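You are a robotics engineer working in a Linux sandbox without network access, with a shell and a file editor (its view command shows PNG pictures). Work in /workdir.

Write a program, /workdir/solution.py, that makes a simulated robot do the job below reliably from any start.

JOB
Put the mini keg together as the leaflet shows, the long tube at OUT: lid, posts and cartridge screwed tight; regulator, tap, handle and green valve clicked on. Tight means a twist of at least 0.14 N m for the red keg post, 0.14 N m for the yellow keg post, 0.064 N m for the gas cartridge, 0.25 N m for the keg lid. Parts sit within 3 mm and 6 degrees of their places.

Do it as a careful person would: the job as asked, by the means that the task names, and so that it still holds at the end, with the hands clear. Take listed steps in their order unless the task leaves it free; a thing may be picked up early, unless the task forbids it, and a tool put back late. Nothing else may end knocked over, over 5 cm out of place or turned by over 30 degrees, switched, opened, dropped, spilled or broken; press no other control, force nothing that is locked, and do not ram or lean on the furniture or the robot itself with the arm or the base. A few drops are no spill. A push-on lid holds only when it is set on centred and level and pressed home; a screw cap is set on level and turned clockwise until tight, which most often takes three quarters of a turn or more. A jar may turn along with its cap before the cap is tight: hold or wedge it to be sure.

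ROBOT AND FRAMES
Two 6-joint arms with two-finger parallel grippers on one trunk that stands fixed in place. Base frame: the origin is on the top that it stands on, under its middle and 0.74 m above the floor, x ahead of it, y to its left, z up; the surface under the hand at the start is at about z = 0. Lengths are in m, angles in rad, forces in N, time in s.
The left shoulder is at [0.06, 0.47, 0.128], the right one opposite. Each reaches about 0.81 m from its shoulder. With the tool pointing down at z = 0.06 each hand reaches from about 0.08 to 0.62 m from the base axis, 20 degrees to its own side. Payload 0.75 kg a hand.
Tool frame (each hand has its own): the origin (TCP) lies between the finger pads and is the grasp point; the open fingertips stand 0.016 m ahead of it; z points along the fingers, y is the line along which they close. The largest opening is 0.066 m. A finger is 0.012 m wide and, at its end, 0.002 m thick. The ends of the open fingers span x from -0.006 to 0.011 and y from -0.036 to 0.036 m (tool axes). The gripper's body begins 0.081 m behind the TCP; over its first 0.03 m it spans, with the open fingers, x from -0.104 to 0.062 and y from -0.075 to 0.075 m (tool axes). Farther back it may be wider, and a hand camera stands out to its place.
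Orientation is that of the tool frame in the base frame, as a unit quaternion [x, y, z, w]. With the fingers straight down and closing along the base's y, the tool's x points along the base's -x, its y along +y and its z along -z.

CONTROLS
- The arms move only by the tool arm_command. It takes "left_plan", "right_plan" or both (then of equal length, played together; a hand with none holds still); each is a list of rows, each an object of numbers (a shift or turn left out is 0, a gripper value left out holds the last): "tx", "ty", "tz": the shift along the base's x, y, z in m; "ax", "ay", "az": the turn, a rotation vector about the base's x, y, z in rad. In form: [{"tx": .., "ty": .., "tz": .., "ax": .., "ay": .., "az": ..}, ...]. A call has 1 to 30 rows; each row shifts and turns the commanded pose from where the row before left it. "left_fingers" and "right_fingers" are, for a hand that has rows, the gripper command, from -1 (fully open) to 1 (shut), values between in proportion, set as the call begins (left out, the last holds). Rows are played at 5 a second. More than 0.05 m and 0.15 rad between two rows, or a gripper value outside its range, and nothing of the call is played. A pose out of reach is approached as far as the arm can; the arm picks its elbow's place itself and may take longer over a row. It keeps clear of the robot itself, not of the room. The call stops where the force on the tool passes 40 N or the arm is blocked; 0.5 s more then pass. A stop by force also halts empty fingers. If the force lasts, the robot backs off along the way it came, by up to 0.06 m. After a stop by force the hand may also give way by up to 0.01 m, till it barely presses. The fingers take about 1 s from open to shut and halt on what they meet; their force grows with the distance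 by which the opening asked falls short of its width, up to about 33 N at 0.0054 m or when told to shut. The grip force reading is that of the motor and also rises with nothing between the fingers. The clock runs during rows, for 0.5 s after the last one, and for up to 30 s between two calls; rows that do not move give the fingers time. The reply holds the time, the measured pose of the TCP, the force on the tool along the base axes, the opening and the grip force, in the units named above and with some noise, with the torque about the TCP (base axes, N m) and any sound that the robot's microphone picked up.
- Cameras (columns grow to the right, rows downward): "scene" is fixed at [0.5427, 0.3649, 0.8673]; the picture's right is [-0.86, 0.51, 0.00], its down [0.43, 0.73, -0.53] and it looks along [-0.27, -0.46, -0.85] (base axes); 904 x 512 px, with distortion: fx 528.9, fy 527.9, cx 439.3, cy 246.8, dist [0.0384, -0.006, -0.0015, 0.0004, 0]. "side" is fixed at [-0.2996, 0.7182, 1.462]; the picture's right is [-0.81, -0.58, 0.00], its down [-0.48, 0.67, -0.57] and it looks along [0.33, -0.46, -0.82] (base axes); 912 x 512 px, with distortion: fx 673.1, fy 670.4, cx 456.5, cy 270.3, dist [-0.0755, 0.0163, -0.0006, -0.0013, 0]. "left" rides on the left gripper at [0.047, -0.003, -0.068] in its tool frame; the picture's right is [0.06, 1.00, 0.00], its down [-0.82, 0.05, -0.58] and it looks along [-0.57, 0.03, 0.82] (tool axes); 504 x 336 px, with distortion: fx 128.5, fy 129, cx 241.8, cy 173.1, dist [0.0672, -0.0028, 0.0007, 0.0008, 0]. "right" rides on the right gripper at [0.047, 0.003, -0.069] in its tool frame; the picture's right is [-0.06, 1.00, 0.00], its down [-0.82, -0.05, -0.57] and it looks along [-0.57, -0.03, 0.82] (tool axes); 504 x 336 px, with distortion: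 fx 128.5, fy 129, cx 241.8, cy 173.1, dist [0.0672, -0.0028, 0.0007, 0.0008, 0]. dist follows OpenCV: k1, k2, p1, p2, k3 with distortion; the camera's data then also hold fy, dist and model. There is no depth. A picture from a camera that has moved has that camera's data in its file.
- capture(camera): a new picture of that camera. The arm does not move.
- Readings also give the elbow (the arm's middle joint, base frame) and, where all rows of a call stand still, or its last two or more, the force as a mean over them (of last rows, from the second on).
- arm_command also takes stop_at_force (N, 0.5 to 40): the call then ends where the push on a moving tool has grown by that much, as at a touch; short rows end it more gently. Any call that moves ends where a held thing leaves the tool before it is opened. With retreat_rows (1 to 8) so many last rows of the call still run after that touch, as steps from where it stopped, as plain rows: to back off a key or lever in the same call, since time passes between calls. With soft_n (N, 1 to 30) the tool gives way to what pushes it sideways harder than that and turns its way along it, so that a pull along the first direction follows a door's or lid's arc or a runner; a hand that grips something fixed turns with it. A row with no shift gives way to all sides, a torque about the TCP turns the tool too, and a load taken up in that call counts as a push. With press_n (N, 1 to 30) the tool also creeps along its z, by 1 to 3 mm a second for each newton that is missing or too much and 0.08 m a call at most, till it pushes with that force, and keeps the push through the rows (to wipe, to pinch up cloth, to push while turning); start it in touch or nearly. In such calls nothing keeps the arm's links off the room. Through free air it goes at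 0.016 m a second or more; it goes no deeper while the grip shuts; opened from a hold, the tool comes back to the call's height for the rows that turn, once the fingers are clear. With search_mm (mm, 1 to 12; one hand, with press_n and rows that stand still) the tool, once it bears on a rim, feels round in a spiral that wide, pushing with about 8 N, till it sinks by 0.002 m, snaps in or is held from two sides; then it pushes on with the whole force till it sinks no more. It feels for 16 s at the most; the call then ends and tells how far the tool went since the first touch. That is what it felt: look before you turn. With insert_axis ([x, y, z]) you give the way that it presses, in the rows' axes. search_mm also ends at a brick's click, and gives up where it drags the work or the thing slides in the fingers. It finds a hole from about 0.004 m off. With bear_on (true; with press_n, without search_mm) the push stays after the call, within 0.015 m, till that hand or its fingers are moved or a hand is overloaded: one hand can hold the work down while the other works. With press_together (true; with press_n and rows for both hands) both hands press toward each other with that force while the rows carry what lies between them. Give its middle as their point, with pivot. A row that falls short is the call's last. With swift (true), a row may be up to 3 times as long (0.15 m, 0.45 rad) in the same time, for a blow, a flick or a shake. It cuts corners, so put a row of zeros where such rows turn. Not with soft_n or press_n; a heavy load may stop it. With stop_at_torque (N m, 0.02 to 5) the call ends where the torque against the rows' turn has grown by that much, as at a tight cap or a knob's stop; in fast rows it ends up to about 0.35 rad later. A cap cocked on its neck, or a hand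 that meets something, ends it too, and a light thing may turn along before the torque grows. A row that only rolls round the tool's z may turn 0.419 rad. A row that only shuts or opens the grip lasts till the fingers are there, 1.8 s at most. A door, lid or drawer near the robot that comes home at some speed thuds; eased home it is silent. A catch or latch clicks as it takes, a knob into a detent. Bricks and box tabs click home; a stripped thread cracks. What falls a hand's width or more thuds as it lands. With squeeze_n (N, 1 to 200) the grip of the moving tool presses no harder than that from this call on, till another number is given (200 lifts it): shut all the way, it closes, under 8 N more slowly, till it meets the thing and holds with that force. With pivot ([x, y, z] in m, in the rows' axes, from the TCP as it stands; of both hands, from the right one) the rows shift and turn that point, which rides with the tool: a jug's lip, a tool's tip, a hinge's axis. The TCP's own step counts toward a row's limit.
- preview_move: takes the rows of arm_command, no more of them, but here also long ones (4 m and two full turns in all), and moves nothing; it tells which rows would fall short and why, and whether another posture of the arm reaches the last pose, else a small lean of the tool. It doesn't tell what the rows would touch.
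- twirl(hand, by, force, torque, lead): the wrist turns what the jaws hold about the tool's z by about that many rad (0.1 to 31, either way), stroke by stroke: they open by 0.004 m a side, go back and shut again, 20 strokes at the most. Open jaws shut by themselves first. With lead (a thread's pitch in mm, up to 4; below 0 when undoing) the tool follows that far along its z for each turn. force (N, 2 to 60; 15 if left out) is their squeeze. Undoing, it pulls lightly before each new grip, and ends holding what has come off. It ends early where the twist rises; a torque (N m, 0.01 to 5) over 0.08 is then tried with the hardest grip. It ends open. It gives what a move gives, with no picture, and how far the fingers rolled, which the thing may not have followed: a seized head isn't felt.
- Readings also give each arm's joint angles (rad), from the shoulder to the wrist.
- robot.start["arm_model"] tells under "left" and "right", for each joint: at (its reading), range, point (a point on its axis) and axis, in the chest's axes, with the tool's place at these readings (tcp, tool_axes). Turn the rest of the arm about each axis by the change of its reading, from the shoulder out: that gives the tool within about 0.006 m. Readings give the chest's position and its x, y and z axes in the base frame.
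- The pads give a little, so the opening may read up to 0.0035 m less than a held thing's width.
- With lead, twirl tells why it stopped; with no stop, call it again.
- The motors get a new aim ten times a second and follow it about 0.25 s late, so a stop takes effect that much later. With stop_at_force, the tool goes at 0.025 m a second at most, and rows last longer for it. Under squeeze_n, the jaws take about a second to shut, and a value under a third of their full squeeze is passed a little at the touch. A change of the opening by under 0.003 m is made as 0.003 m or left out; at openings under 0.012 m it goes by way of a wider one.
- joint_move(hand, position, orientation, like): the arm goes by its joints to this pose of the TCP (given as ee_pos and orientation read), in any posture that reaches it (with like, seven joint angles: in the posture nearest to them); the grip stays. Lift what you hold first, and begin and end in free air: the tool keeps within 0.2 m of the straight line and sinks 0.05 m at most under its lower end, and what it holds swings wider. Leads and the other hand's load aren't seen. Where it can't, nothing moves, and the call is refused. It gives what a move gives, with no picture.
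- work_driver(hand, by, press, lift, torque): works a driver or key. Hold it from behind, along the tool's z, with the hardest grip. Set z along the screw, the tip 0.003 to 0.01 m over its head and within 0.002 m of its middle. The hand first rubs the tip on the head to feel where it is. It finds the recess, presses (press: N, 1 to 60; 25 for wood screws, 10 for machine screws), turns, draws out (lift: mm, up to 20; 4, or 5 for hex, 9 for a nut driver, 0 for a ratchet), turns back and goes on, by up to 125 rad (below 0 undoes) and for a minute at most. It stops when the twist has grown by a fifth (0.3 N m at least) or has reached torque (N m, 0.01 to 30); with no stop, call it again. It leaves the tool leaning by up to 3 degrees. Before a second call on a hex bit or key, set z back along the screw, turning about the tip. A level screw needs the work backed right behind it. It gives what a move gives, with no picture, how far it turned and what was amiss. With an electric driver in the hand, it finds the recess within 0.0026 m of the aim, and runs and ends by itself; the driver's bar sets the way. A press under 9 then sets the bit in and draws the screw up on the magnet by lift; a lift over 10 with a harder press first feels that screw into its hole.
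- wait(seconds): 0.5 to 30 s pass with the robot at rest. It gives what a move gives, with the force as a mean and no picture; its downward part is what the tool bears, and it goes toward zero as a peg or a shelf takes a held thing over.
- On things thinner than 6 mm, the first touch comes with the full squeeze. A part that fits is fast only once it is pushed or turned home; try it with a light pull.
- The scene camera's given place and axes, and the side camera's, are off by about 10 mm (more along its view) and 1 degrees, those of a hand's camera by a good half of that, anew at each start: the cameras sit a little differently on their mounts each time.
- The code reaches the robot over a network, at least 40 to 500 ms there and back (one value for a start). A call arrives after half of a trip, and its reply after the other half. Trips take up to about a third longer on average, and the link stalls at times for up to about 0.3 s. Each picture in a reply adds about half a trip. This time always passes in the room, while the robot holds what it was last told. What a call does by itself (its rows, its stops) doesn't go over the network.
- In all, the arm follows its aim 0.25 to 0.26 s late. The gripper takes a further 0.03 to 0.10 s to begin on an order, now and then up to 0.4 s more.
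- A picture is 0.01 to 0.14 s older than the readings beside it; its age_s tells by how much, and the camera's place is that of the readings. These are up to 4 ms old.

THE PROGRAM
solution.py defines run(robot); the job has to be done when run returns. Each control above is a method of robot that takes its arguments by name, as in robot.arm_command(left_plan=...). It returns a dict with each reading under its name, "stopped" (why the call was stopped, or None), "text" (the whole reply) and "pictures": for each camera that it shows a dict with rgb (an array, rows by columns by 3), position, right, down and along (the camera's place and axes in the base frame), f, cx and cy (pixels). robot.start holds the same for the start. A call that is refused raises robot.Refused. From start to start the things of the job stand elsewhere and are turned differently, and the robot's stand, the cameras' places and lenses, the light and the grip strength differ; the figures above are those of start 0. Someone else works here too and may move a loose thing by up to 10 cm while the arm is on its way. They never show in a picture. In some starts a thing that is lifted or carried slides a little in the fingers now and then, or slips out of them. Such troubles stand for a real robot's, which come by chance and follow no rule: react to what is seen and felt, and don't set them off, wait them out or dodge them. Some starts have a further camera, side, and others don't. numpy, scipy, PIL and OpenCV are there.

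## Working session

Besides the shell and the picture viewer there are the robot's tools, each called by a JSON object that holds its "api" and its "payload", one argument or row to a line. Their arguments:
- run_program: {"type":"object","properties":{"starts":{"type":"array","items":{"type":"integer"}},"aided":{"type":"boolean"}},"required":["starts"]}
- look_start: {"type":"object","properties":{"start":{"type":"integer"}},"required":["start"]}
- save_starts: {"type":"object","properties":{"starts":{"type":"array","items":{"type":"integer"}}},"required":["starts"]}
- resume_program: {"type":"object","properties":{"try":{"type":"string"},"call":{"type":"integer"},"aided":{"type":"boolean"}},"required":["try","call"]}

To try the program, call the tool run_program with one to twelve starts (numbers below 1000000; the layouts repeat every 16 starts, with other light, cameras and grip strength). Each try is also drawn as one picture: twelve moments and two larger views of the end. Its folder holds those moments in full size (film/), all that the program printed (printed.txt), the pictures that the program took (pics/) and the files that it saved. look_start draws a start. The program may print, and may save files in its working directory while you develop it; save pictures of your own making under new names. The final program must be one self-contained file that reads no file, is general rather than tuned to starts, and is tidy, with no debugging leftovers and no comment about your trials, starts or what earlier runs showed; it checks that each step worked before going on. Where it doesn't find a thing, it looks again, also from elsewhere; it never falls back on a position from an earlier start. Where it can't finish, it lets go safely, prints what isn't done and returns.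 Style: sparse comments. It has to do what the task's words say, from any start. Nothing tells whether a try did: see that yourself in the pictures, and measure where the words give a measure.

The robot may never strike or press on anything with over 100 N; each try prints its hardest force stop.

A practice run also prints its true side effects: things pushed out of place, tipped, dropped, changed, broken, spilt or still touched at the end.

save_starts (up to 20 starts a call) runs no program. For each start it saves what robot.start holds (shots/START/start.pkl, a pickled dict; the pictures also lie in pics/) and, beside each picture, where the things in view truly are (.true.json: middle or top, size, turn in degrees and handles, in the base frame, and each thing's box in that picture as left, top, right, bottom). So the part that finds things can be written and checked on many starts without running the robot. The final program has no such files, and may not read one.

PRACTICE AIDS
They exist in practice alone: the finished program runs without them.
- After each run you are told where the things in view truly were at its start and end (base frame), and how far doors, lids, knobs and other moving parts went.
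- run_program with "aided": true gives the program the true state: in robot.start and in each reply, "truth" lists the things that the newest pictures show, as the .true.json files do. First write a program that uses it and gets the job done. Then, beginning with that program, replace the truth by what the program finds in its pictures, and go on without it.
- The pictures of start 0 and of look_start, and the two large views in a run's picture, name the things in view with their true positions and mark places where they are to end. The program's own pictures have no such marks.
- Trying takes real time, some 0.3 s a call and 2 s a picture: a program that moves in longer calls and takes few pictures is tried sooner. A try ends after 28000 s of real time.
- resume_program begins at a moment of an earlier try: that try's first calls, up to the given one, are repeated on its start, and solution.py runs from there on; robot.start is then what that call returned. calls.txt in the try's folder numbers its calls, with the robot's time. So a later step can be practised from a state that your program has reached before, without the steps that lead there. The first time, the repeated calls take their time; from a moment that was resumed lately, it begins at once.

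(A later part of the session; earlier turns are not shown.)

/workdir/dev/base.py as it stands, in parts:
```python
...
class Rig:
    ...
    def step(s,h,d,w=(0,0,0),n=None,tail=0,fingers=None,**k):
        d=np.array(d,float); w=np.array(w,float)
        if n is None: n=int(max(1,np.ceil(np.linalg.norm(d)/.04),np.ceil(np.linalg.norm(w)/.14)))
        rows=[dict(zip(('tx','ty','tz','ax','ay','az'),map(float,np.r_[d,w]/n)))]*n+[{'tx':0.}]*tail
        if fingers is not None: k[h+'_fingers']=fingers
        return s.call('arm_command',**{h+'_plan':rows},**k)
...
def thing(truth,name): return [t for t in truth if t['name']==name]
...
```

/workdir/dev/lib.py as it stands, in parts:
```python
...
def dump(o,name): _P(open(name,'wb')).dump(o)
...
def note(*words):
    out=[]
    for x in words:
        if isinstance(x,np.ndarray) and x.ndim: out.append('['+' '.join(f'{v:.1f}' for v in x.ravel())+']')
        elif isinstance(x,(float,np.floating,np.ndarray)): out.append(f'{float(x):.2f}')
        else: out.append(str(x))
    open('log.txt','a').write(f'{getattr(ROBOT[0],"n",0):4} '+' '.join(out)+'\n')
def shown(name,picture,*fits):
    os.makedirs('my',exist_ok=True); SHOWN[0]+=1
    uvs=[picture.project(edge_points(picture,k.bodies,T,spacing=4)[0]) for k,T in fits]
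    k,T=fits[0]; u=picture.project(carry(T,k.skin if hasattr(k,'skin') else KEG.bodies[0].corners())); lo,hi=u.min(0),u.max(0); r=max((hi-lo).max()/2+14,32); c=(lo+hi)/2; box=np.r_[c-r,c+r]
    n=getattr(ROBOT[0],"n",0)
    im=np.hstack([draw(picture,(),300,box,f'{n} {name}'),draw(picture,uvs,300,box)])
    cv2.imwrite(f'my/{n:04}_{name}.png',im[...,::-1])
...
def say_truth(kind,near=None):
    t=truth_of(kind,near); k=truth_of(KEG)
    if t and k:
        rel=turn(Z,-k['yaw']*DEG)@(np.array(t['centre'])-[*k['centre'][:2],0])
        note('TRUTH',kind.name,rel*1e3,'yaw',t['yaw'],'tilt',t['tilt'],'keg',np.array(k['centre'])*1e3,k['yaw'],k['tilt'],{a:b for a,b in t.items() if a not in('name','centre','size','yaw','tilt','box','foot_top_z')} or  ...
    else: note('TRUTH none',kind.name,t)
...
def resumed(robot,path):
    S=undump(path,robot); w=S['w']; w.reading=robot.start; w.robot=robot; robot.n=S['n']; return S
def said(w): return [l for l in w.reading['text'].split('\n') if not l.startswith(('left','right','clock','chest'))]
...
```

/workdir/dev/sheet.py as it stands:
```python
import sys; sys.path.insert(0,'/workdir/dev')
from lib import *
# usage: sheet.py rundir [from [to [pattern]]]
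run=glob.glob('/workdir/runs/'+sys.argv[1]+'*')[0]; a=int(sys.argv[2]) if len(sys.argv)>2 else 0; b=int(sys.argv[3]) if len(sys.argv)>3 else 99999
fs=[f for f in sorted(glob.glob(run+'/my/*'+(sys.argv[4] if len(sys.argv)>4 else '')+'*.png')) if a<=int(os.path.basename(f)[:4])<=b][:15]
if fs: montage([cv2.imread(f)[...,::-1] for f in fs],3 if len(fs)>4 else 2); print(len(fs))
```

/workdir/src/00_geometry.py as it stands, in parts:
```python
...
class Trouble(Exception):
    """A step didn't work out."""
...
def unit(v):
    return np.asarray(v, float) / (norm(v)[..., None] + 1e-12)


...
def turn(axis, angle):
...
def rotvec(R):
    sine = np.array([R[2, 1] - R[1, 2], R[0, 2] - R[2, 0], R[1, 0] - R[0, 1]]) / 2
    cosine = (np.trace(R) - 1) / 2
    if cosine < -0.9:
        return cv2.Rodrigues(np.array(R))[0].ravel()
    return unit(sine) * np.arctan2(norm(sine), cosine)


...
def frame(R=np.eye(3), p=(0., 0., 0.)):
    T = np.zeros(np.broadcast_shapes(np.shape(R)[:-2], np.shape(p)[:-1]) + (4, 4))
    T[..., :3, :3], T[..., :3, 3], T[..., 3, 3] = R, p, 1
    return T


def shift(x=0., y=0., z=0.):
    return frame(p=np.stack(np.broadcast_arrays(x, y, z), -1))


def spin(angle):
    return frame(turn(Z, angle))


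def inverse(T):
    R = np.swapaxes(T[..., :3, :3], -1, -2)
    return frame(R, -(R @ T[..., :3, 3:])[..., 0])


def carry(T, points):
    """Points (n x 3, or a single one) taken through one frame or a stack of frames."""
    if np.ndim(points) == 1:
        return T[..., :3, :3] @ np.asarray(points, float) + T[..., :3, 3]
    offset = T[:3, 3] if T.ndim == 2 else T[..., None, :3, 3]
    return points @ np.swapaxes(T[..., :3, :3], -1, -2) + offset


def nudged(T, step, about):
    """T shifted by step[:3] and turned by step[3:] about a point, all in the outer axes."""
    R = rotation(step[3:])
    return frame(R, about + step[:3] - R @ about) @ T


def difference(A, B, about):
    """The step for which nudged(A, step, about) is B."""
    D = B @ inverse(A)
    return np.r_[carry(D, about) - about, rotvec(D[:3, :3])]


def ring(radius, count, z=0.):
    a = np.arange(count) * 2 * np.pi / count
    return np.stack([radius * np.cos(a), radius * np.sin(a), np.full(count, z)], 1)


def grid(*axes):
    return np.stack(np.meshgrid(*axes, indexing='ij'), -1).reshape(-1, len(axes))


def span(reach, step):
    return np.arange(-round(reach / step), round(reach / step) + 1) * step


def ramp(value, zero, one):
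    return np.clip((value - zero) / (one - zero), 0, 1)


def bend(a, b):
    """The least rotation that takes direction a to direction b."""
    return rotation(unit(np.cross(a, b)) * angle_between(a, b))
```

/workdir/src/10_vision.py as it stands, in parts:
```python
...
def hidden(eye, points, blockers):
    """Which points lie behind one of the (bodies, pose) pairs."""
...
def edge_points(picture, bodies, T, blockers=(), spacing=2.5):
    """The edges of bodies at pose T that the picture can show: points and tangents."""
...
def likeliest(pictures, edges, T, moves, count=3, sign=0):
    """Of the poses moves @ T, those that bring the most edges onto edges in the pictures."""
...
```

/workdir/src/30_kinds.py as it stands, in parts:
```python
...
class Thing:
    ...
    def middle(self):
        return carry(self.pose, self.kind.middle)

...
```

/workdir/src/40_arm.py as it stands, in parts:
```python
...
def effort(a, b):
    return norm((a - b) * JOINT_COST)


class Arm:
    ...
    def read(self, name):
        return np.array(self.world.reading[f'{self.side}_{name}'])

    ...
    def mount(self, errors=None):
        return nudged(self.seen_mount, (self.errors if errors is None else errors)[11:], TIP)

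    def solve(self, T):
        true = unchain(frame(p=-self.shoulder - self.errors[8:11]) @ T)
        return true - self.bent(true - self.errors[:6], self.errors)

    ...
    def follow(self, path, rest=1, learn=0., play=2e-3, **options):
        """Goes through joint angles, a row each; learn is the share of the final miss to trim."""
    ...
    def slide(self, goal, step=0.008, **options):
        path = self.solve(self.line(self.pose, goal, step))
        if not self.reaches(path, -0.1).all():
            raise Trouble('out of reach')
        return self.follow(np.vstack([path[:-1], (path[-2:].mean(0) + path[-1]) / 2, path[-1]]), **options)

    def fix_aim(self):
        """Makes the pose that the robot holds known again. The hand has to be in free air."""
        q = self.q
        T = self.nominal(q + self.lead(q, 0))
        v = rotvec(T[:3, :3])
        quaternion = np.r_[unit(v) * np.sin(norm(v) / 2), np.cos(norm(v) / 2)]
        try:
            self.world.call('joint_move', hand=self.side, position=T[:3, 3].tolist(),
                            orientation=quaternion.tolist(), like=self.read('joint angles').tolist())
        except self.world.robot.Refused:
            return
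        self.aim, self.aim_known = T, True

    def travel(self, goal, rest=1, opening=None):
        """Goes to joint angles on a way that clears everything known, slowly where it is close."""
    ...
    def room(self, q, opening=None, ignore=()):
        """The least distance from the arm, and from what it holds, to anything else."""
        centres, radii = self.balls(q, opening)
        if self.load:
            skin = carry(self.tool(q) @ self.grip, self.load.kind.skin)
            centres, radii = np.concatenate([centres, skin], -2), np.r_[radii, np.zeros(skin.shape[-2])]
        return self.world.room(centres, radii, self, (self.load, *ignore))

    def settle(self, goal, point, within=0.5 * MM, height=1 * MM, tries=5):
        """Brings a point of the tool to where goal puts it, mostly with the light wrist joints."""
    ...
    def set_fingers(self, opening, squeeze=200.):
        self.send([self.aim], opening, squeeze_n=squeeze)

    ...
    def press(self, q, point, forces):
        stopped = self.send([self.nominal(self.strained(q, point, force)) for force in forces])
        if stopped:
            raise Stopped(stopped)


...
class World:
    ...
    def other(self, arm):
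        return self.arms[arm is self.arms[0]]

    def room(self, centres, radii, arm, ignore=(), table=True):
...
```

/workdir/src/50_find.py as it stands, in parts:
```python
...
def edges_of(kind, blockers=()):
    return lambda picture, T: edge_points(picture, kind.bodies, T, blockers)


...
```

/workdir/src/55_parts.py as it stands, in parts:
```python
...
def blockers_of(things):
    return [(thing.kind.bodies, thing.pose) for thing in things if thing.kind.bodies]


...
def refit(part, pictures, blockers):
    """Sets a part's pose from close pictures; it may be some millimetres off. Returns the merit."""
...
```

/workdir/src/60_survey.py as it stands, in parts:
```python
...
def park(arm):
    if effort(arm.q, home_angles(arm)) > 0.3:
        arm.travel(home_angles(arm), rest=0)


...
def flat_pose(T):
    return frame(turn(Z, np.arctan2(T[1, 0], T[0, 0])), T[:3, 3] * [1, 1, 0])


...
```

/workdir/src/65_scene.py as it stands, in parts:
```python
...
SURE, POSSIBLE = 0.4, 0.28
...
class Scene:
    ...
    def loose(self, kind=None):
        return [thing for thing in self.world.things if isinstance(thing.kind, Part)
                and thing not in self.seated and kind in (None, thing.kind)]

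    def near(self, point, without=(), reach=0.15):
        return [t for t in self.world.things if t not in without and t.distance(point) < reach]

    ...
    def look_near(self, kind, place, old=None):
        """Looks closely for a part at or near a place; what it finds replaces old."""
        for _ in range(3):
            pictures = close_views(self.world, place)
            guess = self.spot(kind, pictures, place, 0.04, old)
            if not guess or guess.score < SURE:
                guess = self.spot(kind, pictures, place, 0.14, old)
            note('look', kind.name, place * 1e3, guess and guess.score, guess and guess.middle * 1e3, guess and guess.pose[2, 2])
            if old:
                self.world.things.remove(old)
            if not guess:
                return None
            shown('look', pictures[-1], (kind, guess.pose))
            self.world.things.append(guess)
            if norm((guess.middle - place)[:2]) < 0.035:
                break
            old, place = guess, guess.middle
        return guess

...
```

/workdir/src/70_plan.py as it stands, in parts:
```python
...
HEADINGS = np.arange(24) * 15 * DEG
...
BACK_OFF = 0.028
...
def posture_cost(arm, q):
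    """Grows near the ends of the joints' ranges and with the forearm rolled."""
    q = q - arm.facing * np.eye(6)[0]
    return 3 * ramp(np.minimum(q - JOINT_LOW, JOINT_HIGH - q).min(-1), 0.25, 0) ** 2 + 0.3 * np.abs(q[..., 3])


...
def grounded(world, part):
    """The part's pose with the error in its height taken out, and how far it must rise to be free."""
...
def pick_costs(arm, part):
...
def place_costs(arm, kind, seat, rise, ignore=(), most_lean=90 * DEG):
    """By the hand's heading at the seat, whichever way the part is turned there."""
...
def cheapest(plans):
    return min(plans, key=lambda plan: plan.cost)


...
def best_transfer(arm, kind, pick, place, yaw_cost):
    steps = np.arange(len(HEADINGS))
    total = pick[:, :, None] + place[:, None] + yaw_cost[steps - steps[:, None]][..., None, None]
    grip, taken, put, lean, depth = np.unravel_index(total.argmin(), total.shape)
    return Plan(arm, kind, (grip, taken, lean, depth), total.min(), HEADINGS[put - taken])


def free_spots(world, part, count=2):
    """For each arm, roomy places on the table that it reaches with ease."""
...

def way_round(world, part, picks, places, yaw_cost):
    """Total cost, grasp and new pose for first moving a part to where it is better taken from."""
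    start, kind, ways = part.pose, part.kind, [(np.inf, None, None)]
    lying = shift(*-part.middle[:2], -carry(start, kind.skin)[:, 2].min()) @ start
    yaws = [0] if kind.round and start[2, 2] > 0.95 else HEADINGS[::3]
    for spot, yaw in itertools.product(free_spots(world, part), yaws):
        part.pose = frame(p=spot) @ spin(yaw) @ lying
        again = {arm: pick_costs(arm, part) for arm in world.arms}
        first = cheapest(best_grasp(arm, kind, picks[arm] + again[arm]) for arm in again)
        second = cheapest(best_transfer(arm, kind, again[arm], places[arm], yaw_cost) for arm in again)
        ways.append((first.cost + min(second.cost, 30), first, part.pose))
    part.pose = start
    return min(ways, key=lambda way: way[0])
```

View /workdir/tmp/a.png

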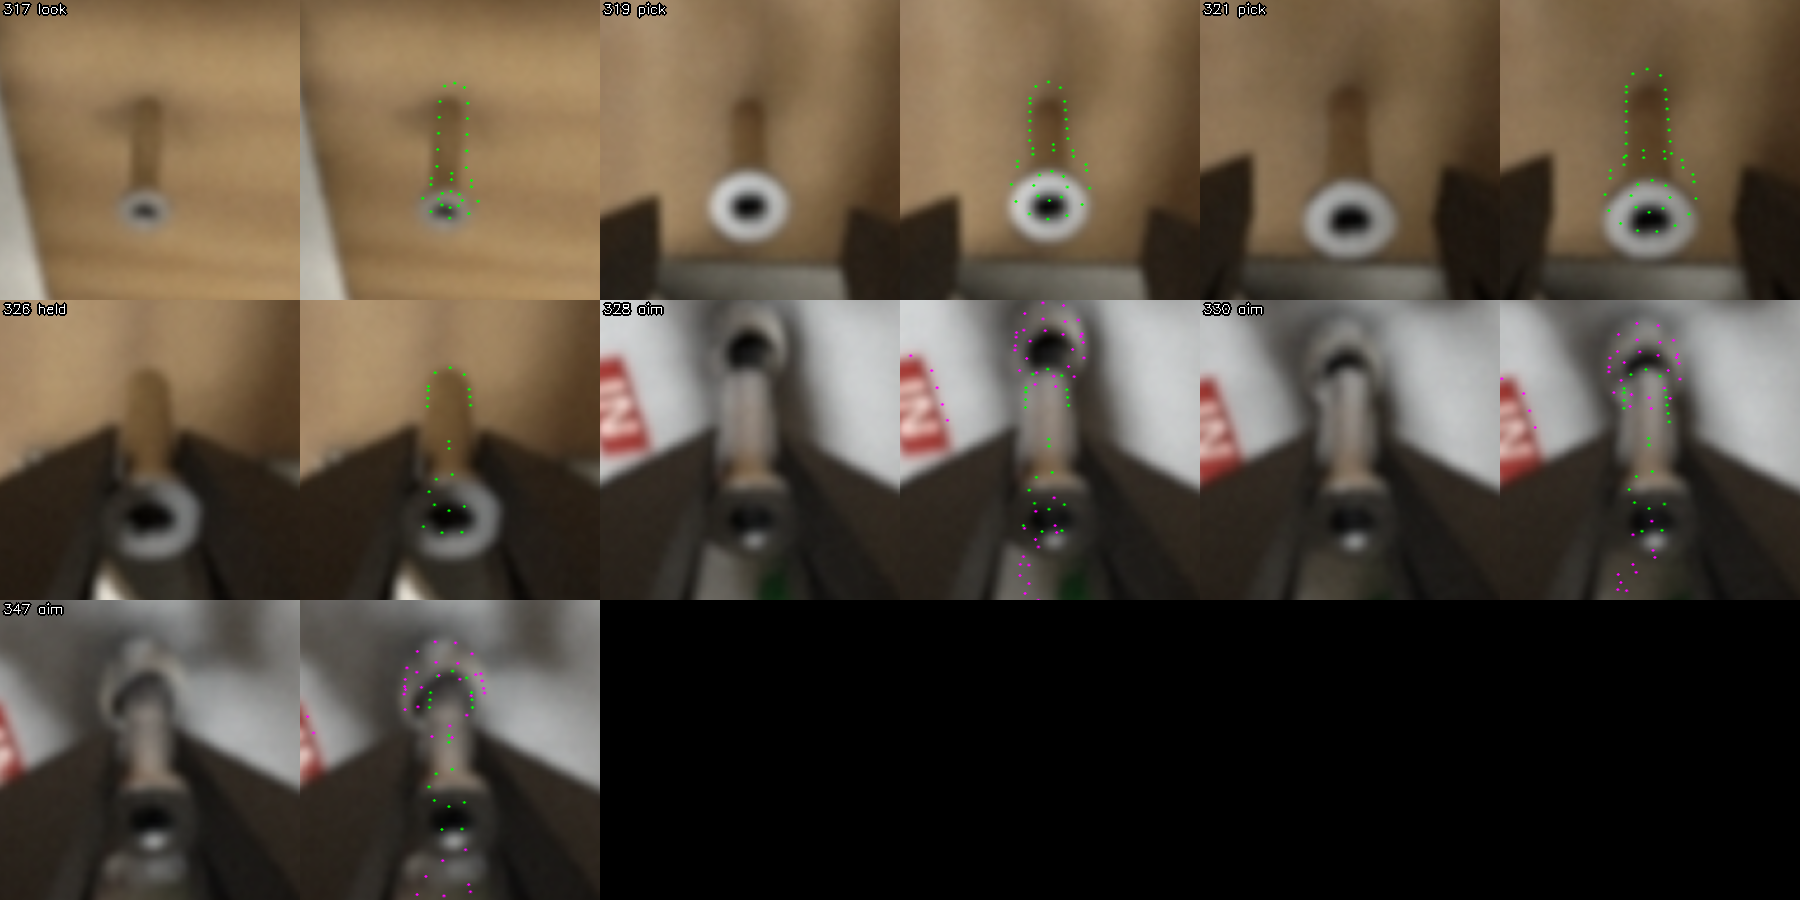

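```bash
cd /workdir && python - <<'E'
import re
p='src/70_plan.py'; s=open(p).read()
s=s.replace('''    """Grows near the ends of the joints' ranges and with the forearm rolled."""
    q = q - arm.facing * np.eye(6)[0]
    return 3 * ramp(np.minimum(q - JOINT_LOW, JOINT_HIGH - q).min(-1), 0.25, 0) ** 2 + 0.3 * np.abs(q[..., 3])
''','''    """Grows near the ends of the joints' ranges, with the arm stretched and the forearm rolled."""
    q = q - arm.facing * np.eye(6)[0]
    return (3 * ramp(np.minimum(q - JOINT_LOW, JOINT_HIGH - q).min(-1), 0.25, 0) ** 2
            + 2 * ramp(q[..., 2], 1.1, 0.45) ** 2 + 0.3 * np.abs(q[..., 3]))
''')
s=s.replace('''    lying = shift(*-part.middle[:2], -carry(start, kind.skin)[:, 2].min()) @ start
    yaws = [0] if kind.round and start[2, 2] > 0.95 else HEADINGS[::3]
    for spot, yaw in itertools.product(free_spots(world, part), yaws):
''','''    lying = kind.rests[0] if start[2, 2] < -0.7 else on_table(kind, start)
    yaws = [0] if kind.round and lying[2, 2] > 0.95 else HEADINGS[::3]
    for spot, yaw in itertools.product(free_spots(world, part), yaws):
''')
s=s.replace('''def way_round(''','''def on_table(kind, T):
    """The pose T moved to stand on the table at the origin."""
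    return shift(*-carry(T, kind.middle)[:2], -carry(T, kind.skin)[:, 2].min()) @ T


def way_round(''')
open(p,'w').write(s)
p='src/65_scene.py'; s=open(p).read()
s=s.replace('''            shown('look', pictures[-1], (kind, guess.pose))
''','''            guess.score = refit(guess, pictures, blockers_of(self.near(guess.middle)))
            shown('look', pictures[-1], (kind, guess.pose))
''')
open(p,'w').write(s)
p='src/40_arm.py'; s=open(p).read()
s=s.replace('''    def fix_aim(self):''','''    def within_reach(self, T):
        """The frame T, if need be with the hand tipped toward the shoulder about the fingertips."""
        tip = carry(T, TIP)
        axis = unit(np.cross(tip - self.shoulder, UP))
        tipped = [nudged(T, np.r_[0, 0, 0, axis * angle * DEG], tip) for angle in (0, 2, -2, 5, -5, 10, -10, 20)]
        return next((T for T in tipped if self.reaches(self.solve(T), -0.05)), T)

    def withdraw(self, distance):
        self.slide(self.within_reach(self.pose @ shift(z=-distance)), rest=2)

    def fix_aim(self):''')
open(p,'w').write(s)
E
cat > src/80_handle.py <<'E'
# ---------------------------------------------------------------- handling parts

HELD_DOUBT = np.array([1.2 * MM, 0.3 * MM, 1 * MM, 0.015, 0.02, 0.015])
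SLID_DOUBT = np.array([4 * MM, 0.3 * MM, 4 * MM, 0.015, 0.15, 0.015])


class Hands(Scene):
    """Takes parts up and sets them down."""

    def sight_keg(self, picture, point):
        """The keg's pose as this picture shows it, best near a point of the keg."""
        things = [(self.keg, np.eye(4))] + [(part, part.seat) for part in self.seated]
        arm = picture.arm
        held = [(arm.load.kind.bodies, picture.tool @ arm.grip)] if arm.load else []

        def edges(picture, T):
            found = [edge_points(picture, thing.kind.bodies, T @ seat,
                                 held + [(o.kind.bodies, T @ s) for o, s in things if o is not thing],
                                 2.5 if thing is not self.keg else 4) for thing, seat in things]
            return np.vstack([P for P, _ in found]), np.vstack([t for _, t in found])

        doubt = np.array([0.004, 0.004, 0.002, 0.01, 0.01, 0.03])
        fit = max((Fit([picture], edges, self.keg.pose, point, doubt, reaches)
                   for reaches in ((3, 2, 1.5), (8, 5, 3, 2, 1.5))), key=lambda fit: fit.score)
        note('keg', fit.score, difference(self.keg.pose, fit.pose, fit.about) * 1e3)
        self.keg.pose = flat_pose(fit.pose)
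        for part in self.seated:
            part.pose = self.keg.pose @ part.seat
        return fit.pose

    def sight_load(self, picture):
        """Checks how the part lies in the fingers. A slide has to show clearly to be believed."""
        arm, tool = picture.arm, picture.tool
        kind, plan = arm.load.kind, arm.plan
        T, about = tool @ plan.grip, carry(plan.grip, plan.point)
        edges = edges_of(kind, blockers_of(self.near(T[:3, 3], [arm.load], 0.03)))
        fit = Fit([picture], edges, T, plan.point, HELD_DOUBT, (2.5, 2, 1.5), tool[:3, :3], (0.2 * MM, 0.002))
        x, z, tilt = grid(span(9, 1.5) * MM, span(9, 1.5) * MM, span(24, 3) * DEG).T
        moves = tool @ shift(x, 0, z) @ frame(turn(Y, tilt), about) @ frame(p=-about) @ inverse(tool)
        slid = max((Fit([picture], edges, T, plan.point, SLID_DOUBT, (2, 1.5, 1.5), tool[:3, :3], start=start)
                    for start in likeliest([picture], edges, T, moves)), key=lambda fit: fit.score)
        note('load', fit.score, difference(plan.grip, inverse(tool) @ fit.pose, about) * 1e3,
             'slid', slid.score, difference(plan.grip, inverse(tool) @ slid.pose, about) * 1e3, arm.opening * 1e3)
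        if slid.score > fit.score + 0.12:
            fit, plan.grip = slid, inverse(tool) @ slid.pose
        arm.grip = inverse(tool) @ fit.pose
        return fit

    def close_in(self, part, plan):
        """Brings the open fingers round a part, looking at it on the way."""
        arm, pictures = plan.arm, []
        blockers = blockers_of(self.near(part.middle, [part], 0.05))

        def look():
            pictures.append(arm.look())
            before = part.pose
            score = refit(part, pictures, blockers)
            note('pick fit', score, difference(before, part.pose, part.middle) * 1e3)
            shown('pick', pictures[-1], (part.kind, part.pose))
            if score < POSSIBLE:
                raise Trouble(f'the {part.kind.name} is not where it was')
            return part.pose @ plan.tool

        goal = part.pose @ plan.tool
        aside = arm.solve(goal @ frame(p=ring(0.04, 8, -0.05) + [0.01, 0, 0]))
        aside = aside[arm.reaches(aside, 0.02)]
        eyes = (arm.tool(aside) @ arm.mount())[:, :3, 3]
        free = [not hidden(eye, part.middle + ring(0.008, 4), blockers).any() for eye in eyes]
        aside = aside[free][arm.room(aside[free]) > 0.012] if any(free) else []
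        if len(aside):
            arm.travel(aside[effort(aside, arm.q).argmin()], 2, plan.opening)
            goal = look()
        arm.travel(arm.solve(arm.within_reach(goal @ shift(z=-BACK_OFF))), 2, plan.opening)
        arm.slide(look() @ shift(z=-0.01), rest=2)
        goal = look()
        arm.settle(goal @ shift(z=-0.01), TIP, 0.7 * MM, 2 * MM, 2)
        arm.slide(goal, rest=2)
        return arm.settle(goal, TIP, 0.7 * MM, 1 * MM, 2)

    def grip(self, part, plan, squeeze):
        arm = plan.arm
        arm.set_fingers(0, squeeze)
        note('shut', arm.opening * 1e3, plan.width * 1e3, arm.read('grasp_force'))
        if not -4.5 * MM < arm.opening - plan.width < 2.5 * MM:
            raise Trouble(f'the fingers missed the {part.kind.name}')
        grip = inverse(arm.pose) @ part.pose
        plan.grip = shift(y=-carry(grip, plan.point)[1]) @ grip
        arm.load, arm.grip, arm.plan = part, plan.grip, plan

    def pick(self, part, plan):
        arm = plan.arm
        park(self.world.other(arm))
        rise = grounded(self.world, part)[1]
        note('close', self.close_in(part, plan) * 1e3)
        self.grip(part, plan, part.kind.squeeze)
        arm.slide(arm.within_reach(shift(z=rise + 0.01) @ arm.pose), rest=2)
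        picture = arm.look()
        shown('held', picture, (part.kind, self.sight_load(picture).pose))

    def let_go(self, arm):
        part = arm.load
        part.pose = arm.pose @ arm.grip
        arm.load = None
        arm.set_fingers(min(arm.plan.width + 0.008, WIDE))
        arm.withdraw(BACK_OFF)

    def put_down(self, arm, pose):
        arm.travel(arm.solve(arm.within_reach(shift(z=0.025) @ pose @ inverse(arm.grip))), 2)
        self.sight_load(arm.look())
        low = carry(pose, arm.load.kind.skin)[:, 2].min()
        arm.slide(arm.within_reach(shift(z=-low) @ pose @ inverse(arm.grip)), step=0.005, rest=2)
        self.let_go(arm)

    def choose(self, part, places, yaw_cost):
        """The best grasp that also serves at the seat; the part is moved first where that helps."""
        arms, kind = self.world.arms, part.kind
        for moves_left in (2, 1, 0):
            picks = {arm: pick_costs(arm, part) for arm in arms}
            plan = cheapest(best_transfer(arm, kind, picks[arm], places[arm], yaw_cost) for arm in arms)
            note('====', kind.name, plan.arm.side, 'cost', plan.cost, 'lean', plan.lean / DEG, 'depth', plan.depth * 1e3,
                 'at', plan.point * 1e3, 'yaw', plan.yaw / DEG)
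            if plan.cost < 7 or not moves_left:
                break
            cost, first, pose = way_round(self.world, part, picks, places, yaw_cost)
            if not cost + 2 < plan.cost:
                break
            note('relay', cost, first.cost, first.arm.side, first.lean / DEG, pose[:3, 3] * 1e3)
            self.pick(part, first)
            self.put_down(first.arm, pose)
        if not np.isfinite(plan.cost):
            raise Trouble(f'no way to take the {kind.name}')
        return plan
E
cat > src/85_steps.py <<'E'
# ---------------------------------------------------------------- putting parts on

class Step:
    """A part's seat on the keg (x, z) and the way there, in mm.

    Counted from the seat, the part is free at clear, meets the narrow fit at mouth, is let go at
    lift and then stands at rest."""

    def __init__(self, kind, x, z, mouth, lift, rest, clear=0, twist=0., click=False):
        self.kind, self.seat, self.twist, self.click = kind, shift(x * MM, 0, z * MM), twist, click
        self.mouth, self.lift, self.rest, self.clear = np.array([mouth, lift, rest, max(clear, mouth)]) * MM


STEPS = [
    Step(GASKET, 0, 112, 14, 13, 0),
    Step(LID, 0, 118, 8, 4, 4, twist=0.25),
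    Step(VALVE, 0, 125.5, 6.5, 4, 4, click=True),
    Step(SHORT_TUBE, -PORT_X, 90, 34, 22, 0),
    Step(LONG_TUBE, PORT_X, 20, 104, 24, 0),
    Step(POPPET, -PORT_X, 120, 6, 0, 0),
    Step(POPPET, PORT_X, 120, 6, 0, 0),
    Step(RED_POST, -PORT_X, 116, 8, 4, 4, clear=29, twist=0.14),
    Step(YELLOW_POST, PORT_X, 116, 8, 4, 4, clear=29, twist=0.14),
    Step(REGULATOR, -PORT_X, 131, 18, 4, 4, click=True),
    Step(TAP, PORT_X, 131, 18, 4, 4, click=True),
    Step(CARTRIDGE, -PORT_X, 163, 8, 4, 4, twist=0.064),
    Step(HANDLE, PORT_X, 162, 10, 4, 4, click=True)]


class Bench(Hands):
    def aim(self, arm, seat):
        """Looks at the held part and the keg; gives the tool frame that has the part in its seat."""
        picture = arm.look()
        load = self.sight_load(picture)
        keg = self.sight_keg(picture, seat[:3, 3])
        shown('aim', picture, (arm.load.kind, load.pose), (KEG, keg))
        return keg @ seat @ inverse(arm.grip)

    def hover(self, arm, step, seat):
        above = shift(z=step.clear + 0.014) @ self.keg.pose @ seat @ inverse(arm.grip)
        arm.travel(arm.solve(arm.within_reach(above)), 2)
        home = self.aim(arm, seat)
        if step.clear > step.mouth:
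            arm.slide(shift(z=step.clear + 0.004) @ home, rest=2)
            home = self.aim(arm, seat)
            arm.settle(shift(z=step.clear + 0.004) @ home, arm.grip[:3, 3], 0.7 * MM, 2 * MM, 3)
        arm.slide(shift(z=step.mouth + 0.004) @ home, step=0.006, rest=2)
E
cat >> dev/lib.py <<'E'
def upgrade(B):
    B.__class__=Bench
    for a in B.world.arms: a.plan=None
    return B
def off(arm,home): 
    D=inverse(home@arm.grip)@arm.pose@arm.grip; return np.r_[home[:3,:3]@arm.grip[:3,:3]@D[:3,3]*1e3,rotvec(bend(UP,D[:3,2]))[:2]/DEG]
E
cat > solution.py <<'E'
import sys; sys.path.insert(0,'/workdir/dev')
from lib import *
@guarded
def run(robot):
    S=resumed(robot,glob.glob('/workdir/runs/029*/state2.pkl')[0]); w=S['w']; keg=S['keg']; B=upgrade(S['B'])
    def save(n,**k): dump(dict(w=w,keg=keg,B=B,n=robot.n,**k),f'state{n}.pkl'); note('SAVED',n)
    def attempt(step,downs,forces=()):
        kind=step.kind; p=B.loose(kind)[0]; p=B.look_near(kind,p.middle,p); seat=step.seat
        places={a:place_costs(a,kind,keg.pose@seat@shift(z=step.lift),step.clear-step.lift+.012,[p]) for a in w.arms}
        plan=B.choose(p,places,np.where(HEADINGS==0,0,0 if kind.round else 3.)); arm=plan.arm; seat=seat@spin(plan.yaw)
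        B.pick(p,plan); B.hover(arm,step,seat); home=B.aim(arm,seat); foot=arm.grip[:3,3]
        note('hover',arm.settle(shift(z=step.mouth+.003)@home,foot,.3*MM,1.5*MM)*1e3); arm.look(); say_truth(kind,carry(keg.pose,seat[:3,3]))
        for d in downs:
            arm.slide(shift(z=step.mouth-d*MM)@home,step=.003 if d<15 else .008,rest=2); snd=said(w); arm.look(); note('down',d,off(arm,home),arm.read('wrist_force'),snd); say_truth(kind,carry(keg.pose,seat[:3,3]))
        q=arm.q
        for f in forces:
            arm.press(q,foot,[f]*3); snd=said(w); arm.look(); note('press',f,off(arm,home),arm.read('wrist_force'),snd); say_truth(kind,carry(keg.pose,seat[:3,3]))
        if forces: arm.follow([arm.q])
        B.aim(arm,seat)
        B.let_go(arm); p.seat=seat@shift(z=step.rest); p.pose=keg.pose@p.seat; B.seated.append(p)
        pic=arm.look(); shown('set',pic,(kind,p.pose)); say_truth(kind,carry(keg.pose,seat[:3,3]))
    attempt(STEPS[3],(8,14)); save(3)
    attempt(STEPS[4],(8,40,80)); save(4)
    attempt(STEPS[5],(4,8)); save(5)
    attempt(STEPS[6],(4,8)); save(6)
    attempt(STEPS[7],(4,8),(6,)); save(7)
    attempt(STEPS[8],(4,8),(6,)); save(8)
E
python -c "
import sys; sys.path.insert(0,'dev')
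from lib import *; print('ok')"
```

```text
ok
```

{"api": "resume_program", "payload": {
  "try": "029_start16",
  "call": 310,
  "aided": true
}}

```text
start 16: the program ran to its end; ended at 803 s after 248 calls; force stops 0; side effects: none; picture: runs/030_start16/film.png
truly, at the start (base frame, m): mini keg middle [0.326, -0.062, 0.063], turned -90.0 degrees; short dip tube middle [0.519, 0.19, 0.018], turned -118.0 degrees; long dip tube middle [0.419, 0.212, 0.057], turned -100.0 degrees; poppet valve middle [0.361, 0.274, 0.013], turned -21.0 degrees; poppet valve middle [0.138, 0.19, 0.013], turned 131.0 degrees; lid gasket middle [0.328, -0.399, 0.003], turned 13.0 degrees; keg lid middle [0.258, -0.274, 0.007], turned 99.0 degrees; relief valve middle [0.459, -0.069, 0.009], turned 28.0 degrees; red keg post middle [0.312, 0.104, 0.013], turned -96.0 degrees; yellow keg post middle [0.283, -0.195, 0.013], turned 162.0 degrees; gas regulator middle [0.173, 0.004, 0.014], turned 138.0 degrees; tap coupler middle [0.175, -0.092, 0.01], turned -13.0 degrees; tap handle middle [0.356, -0.291, 0.011], turned -148.0 degrees; gas cartridge middle [0.253, 0.101, 0.036], turned -80.0 degrees; cartridge block middle [0.253, 0.101, 0.015], turned -80.0 degrees; tube block middle [0.41, 0.159, 0.011], turned -100.0 degrees
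truly, at the end (base frame, m): mini keg middle [0.327, -0.062, 0.063], turned -90.0 degrees; short dip tube middle [0.326, -0.004, 0.108], turned -147.0 degrees; long dip tube middle [0.327, -0.12, 0.073], turned -51.0 degrees; poppet valve middle [0.327, -0.12, 0.132], turned 65.0 degrees; poppet valve middle [0.326, -0.004, 0.132], turned -76.0 degrees; lid gasket middle [0.326, -0.062, 0.115], turned -111.0 degrees; keg lid middle [0.327, -0.062, 0.125], turned -174.0 degrees; relief valve middle [0.327, -0.062, 0.136], turned -46.0 degrees; red keg post middle [0.326, -0.004, 0.134], turned 127.0 degrees; yellow keg post middle [0.327, -0.119, 0.134], turned -102.0 degrees; gas regulator middle [0.173, 0.004, 0.014], turned 138.0 degrees; tap coupler middle [0.175, -0.092, 0.01], turned -13.0 degrees; tap handle middle [0.356, -0.291, 0.011], turned -148.0 degrees; gas cartridge middle [0.253, 0.101, 0.036], turned -80.0 degrees; keg leaflet middle [0.587, -0.06, 0.133], turned -90.0 degrees; cartridge block middle [0.253, 0.101, 0.015], turned -80.0 degrees
```

```bash
cd /workdir; sed -i 's/keg \[[^]]*\] -[0-9.]* 0 *$//' runs/030_start16/log.txt; cat runs/030_start16/log.txt | sed 's/\.0\b//g' | cut -c1-170; python dev/sheet.py 030 310 460 'aim'
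```

```text
 317 look short tube [520.1 185.3 20.4] 0.66 [519.9 184.4 21.9] 1.00
 317 ==== short tube left cost 0.17 lean -15.00 depth 8.00 at [-0 -0 35] yaw 60.00
 319 pick fit 0.90 [0.3 -0.3 -1.8 -0.2 -0.1 -1]
 321 pick fit 0.81 [-0.5 0.4 0.8 -0.1 -0 -0.4]
 323 pick fit 0.82 [-0.1 0.2 -0.1 -0.1 -0 -0.5]
 328 close [0.5 0.7 1.7 0.2 -2.1 -1.5]
 329 shut 9.80 14.00 32.50
 331 load 0.12 [0.5 -0 0.3 4.3 -6.7 1.2] slid 0.49 [-3.7 -0.1 0.8 2.8 53 0.6] 9.80
 333 load 0.32 [0.3 0.1 0 -4.9 0.4 -1] slid 0.32 [8.2 -0.1 4.9 1.5 -77.7 0.4] 9.80
 333 keg 0.50 [-0.4 0.4 0.4 -3.2 -6.4 13.7]
 335 load 0.29 [0.3 0.1 0.1 -4.8 4.5 -1] slid 0.29 [7.8 -0 5.4 1.5 -71.7 0.4] 9.80
 335 keg 0.51 [-0.8 0.1 0.7 0.7 -6.6 3.4]
 338 hover [-0 0.1 0.9 7 3.6 0.4]
 339 TRUTH short tube [-57 -1 146] yaw -158.00 tilt 0 
 341 down 8 [-0 1.1 23.6 0.1 0.1] [-2.3 5.1 -0.8] []
 341 TRUTH short tube [-58 -1 134] yaw -158.00 tilt 1 
 343 down 14 [0.1 0.9 17.3 0.1 0.2] [-2.1 3.7 0] []
 343 TRUTH short tube [-58 -1 128] yaw -158.00 tilt 1 
 344 load 0.38 [-0 -0 0.1 1.7 -0.7 0.4] slid 0.44 [-0.7 0 1.3 1.2 -10.2 0.3] 9.70
 344 keg 0.49 [0.3 -0.3 1.1 -3.2 -7.6 -11.3]
 347 TRUTH short tube [-58 0 108] yaw -150.00 tilt 0 
 347 SAVED 3
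 353 look long tube [418.2 207.3 54.8] 0.75 [418.2 207.6 61.2] 1.00
 353 ==== long tube left cost 1.41 lean 45.00 depth 8.00 at [0 -0 105] yaw 150.00
 355 pick fit 0.69 [-0.5 -0.5 -0.5 -0.1 -0.2 -2.4]
 357 pick fit 0.64 [0.4 1 0.7 0.4 0.2 4.7]
 359 pick fit 0.64 [0.1 0.2 0.4 0.3 0 2.5]
 363 close [0.5 1.2 -0 3.5 1.6 -1.1]
 364 shut 12.20 14.00 32.80
 366 load 0.69 [-0.8 -0 -0.2 3.6 -0 -3.6] slid 0.69 [-1.3 -0 -0.2 3.9 6 -3.9] 12.20
 368 load 0.49 [-0.2 -0 -0.4 2.7 -0.3 -2.7] slid 0.54 [2.4 -0.1 -0.8 2.2 -30.5 -2.1] 12.20
 368 keg 0.58 [-1.7 0.6 0.4 4.1 -1 -2.9]
 370 load 0.49 [-0.2 -0 -0.6 3.9 7.8 -3.9] slid 0.53 [2.6 -0.1 -1.4 2.4 -41.4 -2.3] 12.20
 370 keg 0.67 [-1.4 0.8 0.9 3.7 -3 -9.1]
 375 hover [-1.1 -0.5 -1 -7.3 2.5 -2]
 376 TRUTH long tube [58 -0 179] yaw -41.00 tilt 0 
 378 down 8 [0.5 1.4 95.6 0 -0.4] [3.8 -8.1 2.1] []
 378 TRUTH long tube [57 -1 166] yaw -42.00 tilt 1 
 380 down 40 [0.7 1 64.3 0 -0] [0.7 -1.3 1.2] []
 380 TRUTH long tube [58 -1 135] yaw -42.00 tilt 1 
 382 down 80 [1.4 1.6 22.8 -0 -0.3] [1.7 -1.4 2.8] []
 382 TRUTH long tube [59 -1 94] yaw -43.00 tilt 3 
 383 load 0.26 [-0.2 -0.1 -0.1 2.2 -0.9 -2.2] slid 0.34 [-1.6 -0.1 0.1 3.6 85 -4.1] 12.10
 383 keg 0.37 [1.3 0.5 0.8 14.9 3.6 13.3]
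 386 TRUTH long tube [58 -1 73] yaw -51.00 tilt 0 
 386 SAVED 4
 392 look poppet [137.1 188.2 12.6] 0.54 [137.2 188.1 14.6] 1.00
 392 ==== poppet left cost 0.13 lean -15.00 depth 8.00 at [0 0 15] yaw 240.00
 394 pick fit 0.60 [-0.1 0.3 0.1 -0 0.1 -0]
 396 pick fit 0.61 [0.1 -0.3 -0.7 -0.1 0.1 0]
 398 pick fit 0.60 [-0.1 0 0.2 0 0.2 -0.2]
 401 close [0.8 0.1 1.3 -3.7 0.7 1.5]
 402 shut 9.10 10.00 33.10
 404 load 0.32 [-0.1 -0.1 -0.1 -2.2 1.4 -0.6] slid 0.37 [-0.1 -0.1 -0.2 -2.4 16.4 -0.7] 9.10
 406 load 0.33 [-0.2 -0.1 -0.1 -2.7 1.4 -0.7] slid 0.32 [4 -0.1 0 -1.3 258.8 -0] 9.10
 406 keg 0.53 [1.5 -1.6 0.9 -7.9 -6.8 -6.8]
 408 load 0.38 [-0.2 -0.1 -0 -1.9 -1.6 -0.5] slid 0.42 [3 -0.2 0.6 -2.4 231.7 -0.1] 9.10
 408 keg 0.51 [-0.9 0.2 1.4 2.6 1.4 9.9]
 413 hover [-0.7 -0 0.3 14 6.6 0.1]
 414 TRUTH poppet [-58 1 140] yaw -77.00 tilt 1 
 416 down 4 [0.1 0.1 3 0.1 0] [-2.4 5.3 -0.5] []
 416 TRUTH poppet [-58 0 134] yaw -77.00 tilt 1 
 418 down 8 [0.1 -0.1 2.7 0.1 0.1] [-0.5 2.5 12] []
 418 TRUTH poppet [-57 0 134] yaw -77.00 tilt 1 
 419 load 0.35 [-0.3 -0.1 -0.1 -1.9 -2.8 -0.5] slid 0.37 [2.7 -0.1 0.3 -1.8 155.9 -0.2] 9.10
 419 keg 0.49 [0.1 0.1 1.5 4.9 -5.9 -7.6]
 422 TRUTH poppet [-58 0 132] yaw -77.00 tilt 0 
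 422 SAVED 5
 428 look poppet [360.1 270.7 13.2] 0.57 [361.4 270.9 16.5] 1.00
 428 ==== poppet left cost 0.90 lean 37.50 depth 8.00 at [0 -0 15] yaw 180.00
 431 pick fit 0.57 [-0.7 0 -0.1 0.2 0 -0.2]
 433 pick fit 0.55 [-0.3 -0.2 0.4 -0 0.1 0.1]
 435 pick fit 0.55 [0.2 -0 0.2 -0.1 0.1 0.3]
 436 close [-0.3 0.1 0.1 -3.7 1.3 0.5]
 437 shut 9.00 10.00 33.50
 439 load 0.30 [-0 0 -0.1 -0.5 3 0.4] slid 0.35 [-0.1 0 0.7 0.6 29.4 -0.5] 9.00
 441 load 0.31 [0.3 0 0.2 -0.5 -0.3 0.4] slid 0.30 [-0 0 1.2 0.3 29.1 -0.3] 9.00
 441 keg 0.38 [-1 -0.6 0.7 9.1 1.6 0.5]
 443 load 0.26 [0.3 0 0.1 -0.3 1.1 0.3] slid 0.28 [0.1 0 0.9 0.3 22.5 -0.2] 9.00
 443 keg 0.40 [0.4 -1.5 0.4 10.9 4 2.9]
 444 hover [0.3 -0.1 1.5 0 5.1 0.1]
 445 TRUTH poppet [57 -0 137] yaw 69.00 tilt 1 
 447 down 4 [0.1 -0.6 4.3 -0.2 0.3] [0.2 -0.7 4.1] []
 447 TRUTH poppet [58 -0 134] yaw 69.00 tilt 1 
 449 down 8 [0.2 -1.2 4.2 -0.4 0.5] [-0.4 1 11.2] []
 449 TRUTH poppet [59 -0 134] yaw 69.00 tilt 1 
 450 load 0.25 [0.1 -0 0.1 -0.8 -1.5 0.6] slid 0.34 [0.7 -0 0.2 -0.4 32.1 0.3] 9.00
 450 keg 0.38 [0.6 -1.4 0.4 13 2.3 -1.3]
 453 TRUTH poppet [58 -1 132] yaw 65.00 tilt 0 
 453 SAVED 6
 459 look red post [311.7 100.6 14.8] 0.59 [310.7 100.5 15.4] -0.00
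 459 ==== red post left cost 7.67 lean -90.00 depth 11.00 at [-0 -0 25] yaw 15.00
 459 relay 3.79 2.54 left 142.50 [292.9 240.2 13]
 461 pick fit 0.76 [-0.3 -3 -0.5 -33.7 3.5 13.2]
 463 pick fit 0.62 [0.5 0.4 0.7 -32.7 3.4 -3.1]
 465 pick fit 0.61 [-0.1 0.7 0.4 -5.6 0.6 -26]
 470 close [-0.3 -0.1 0.7 1 -3.1 -5.4]
 471 shut 24.80 25.80 33.10
 473 load 0.51 [-0.4 -0.1 0.4 -0.4 4.3 -0.3] slid 0.47 [-0.7 -0.1 1.4 -1.5 28.1 -1.1] 24.80
 475 load 0.52 [-0.5 -0 0.3 0.7 3.9 0.5] slid 0.55 [-0.7 -0.1 1.1 2 37.7 1.5] 24.80
 478 ==== red post left cost 1.21 lean -37.50 depth 8.00 at [0 -0 9] yaw 15.00
 481 pick fit 0.63 [-3.6 0.8 -0.1 -4.9 4.5 124.2]
 483 pick fit 0.64 [-0.3 2.1 -2.9 25.1 -25.7 -48.4]
 485 pick fit 0.64 [-0.8 -0.6 -0.2 -9.1 9.5 4.1]
 490 close [-0.2 -1.1 0.8 -2.4 -3.3 -5.5]
 491 shut 23.00 25.80 33.30
 493 load 0.43 [-0.1 -0.1 -1.1 -3.6 0.2 -2.8] slid 0.56 [-2.7 -0.2 -0 3.5 -169.8 3.9] 23.00
 495 load 0.65 [0.3 0.1 -0.3 -4.1 -0.5 -4.5] slid 0.67 [0.5 0.1 -0.5 -4 1.2 -4.3] 23.00
 495 keg 0.51 [0.2 -1.2 1.2 3.6 -2.3 -0.7]
 497 load 0.66 [0.4 0.1 -0.4 -3.5 0.6 -3.8] slid 0.66 [0.6 0.1 -0.6 -3 3.4 -3.2] 23.00
 497 keg 0.51 [-0.3 -0.3 1.6 4.6 -3.1 1.9]
 502 load 0.67 [0.4 0.1 -0.4 -4.6 0.8 -4.9] slid 0.68 [0.7 0.1 -0.8 -4.2 3.7 -4.5] 23.00
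 502 keg 0.49 [-0.4 0.2 0.4 -4.6 -2.7 1.7]
 502 hover [0.1 0 -1.2 -10.8 -0.2 7.8]
 503 TRUTH red post [-58 -1 142] yaw 127.00 tilt 2 
 505 down 4 [-0.1 -0.5 4.8 -0.1 -0] [1.3 -3.4 2.6] []
 505 TRUTH red post [-58 -1 135] yaw 127.00 tilt 1 
 507 down 8 [-0.1 -0.4 3.7 -0.2 -0.1] [-1.6 3.8 9.1] []
 507 TRUTH red post [-58 -1 134] yaw 127.00 tilt 0 
 509 press 6 [-0.1 -0.4 3.7 -0.3 -0.2] [0.1 1.5 10.4] []
 509 TRUTH red post [-58 0 134] yaw 127.00 tilt 0 
 511 load 0.65 [0.3 0 -0.2 -4.5 17.2 -4.6] slid 0.67 [0.6 0 -0.6 -4.3 25.9 -4.4] 23.00
 511 keg 0.52 [-0.1 -1.6 1.5 14 0.8 -3.7]
 514 TRUTH red post [-58 -1 134] yaw 127.00 tilt 0 
 514 SAVED 7
 521 look yellow post [278.7 -198.8 14.7] 0.68 [279 -199.1 14.3] -0.01
 521 ==== yellow post right cost 1.48 lean -37.50 depth 11.00 at [0 -0 25] yaw 165.00
 523 pick fit 0.76 [3.6 -2.2 -1.4 -11.7 -37.6 15.1]
 525 pick fit 0.68 [-0.2 -0.1 0.5 1.8 5.3 -15.5]
 527 pick fit 0.70 [-0.4 0.1 0.1 4.3 12.3 -24]
 530 close [-0.2 -0.3 0.4 -4.6 -5.7 -0.3]
 531 shut 16.80 17.40 32.90
 533 load 0.57 [-0.7 -0.1 0 2.5 14.7 2] slid 0.61 [-0.2 0.2 -3.8 0.6 36 0.4] 16.80
 535 load 0.64 [-0.9 0 -0.6 1.6 -9.1 1.3] slid 0.65 [-1.2 0 -0.4 3.1 -19.8 2.5] 16.80
 535 keg 0.56 [-0.2 -1.1 -0.2 9.9 -3.3 4.9]
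 537 load 0.64 [-1.1 0.1 -0.5 1.6 -10.1 1.2] slid 0.67 [-1.3 0.1 -0.4 1.9 -16.4 1.5] 16.80
 537 keg 0.55 [-0.3 -1.2 -0.5 10.1 -5.8 -0.7]
 541 load 0.64 [-1.2 0 -0.4 1.2 -7.6 0.9] slid 0.66 [-1.6 0 0 1.1 -15.7 0.9] 16.80
 541 keg 0.51 [-0.5 0.5 0.7 -9.9 -3.7 5.2]
 546 hover [0.2 1.3 2.2 -13.2 6.6 -2.3]
 547 TRUTH yellow post [58 -1 142] yaw -102.00 tilt 3 
 549 down 4 [0.1 -0.7 3.3 0.1 0.1] [-4.4 -3.4 -1.4] []
 549 TRUTH yellow post [58 -0 136] yaw -102.00 tilt 2 
 551 down 8 [0 -0.5 0.8 0.1 0.2] [-1.9 -5.1 7.2] []
 551 TRUTH yellow post [58 -0 134] yaw -102.00 tilt 0 
 553 press 6 [-0.1 -0.6 0.9 0.2 0.2] [1.6 0.6 10.6] []
 553 TRUTH yellow post [58 -0 134] yaw -102.00 tilt 0 
 555 load 0.55 [-1.2 0.1 -0.3 1.9 -24.5 1.5] slid 0.61 [-1.8 0 0.5 1.8 -43.4 1.5] 16.80
 555 keg 0.52 [-0.5 -0.8 -0.5 6.5 -2.6 -2.3]
 558 TRUTH yellow post [57 -0 134] yaw -102.00 tilt 0 
 558 SAVED 8
12
```

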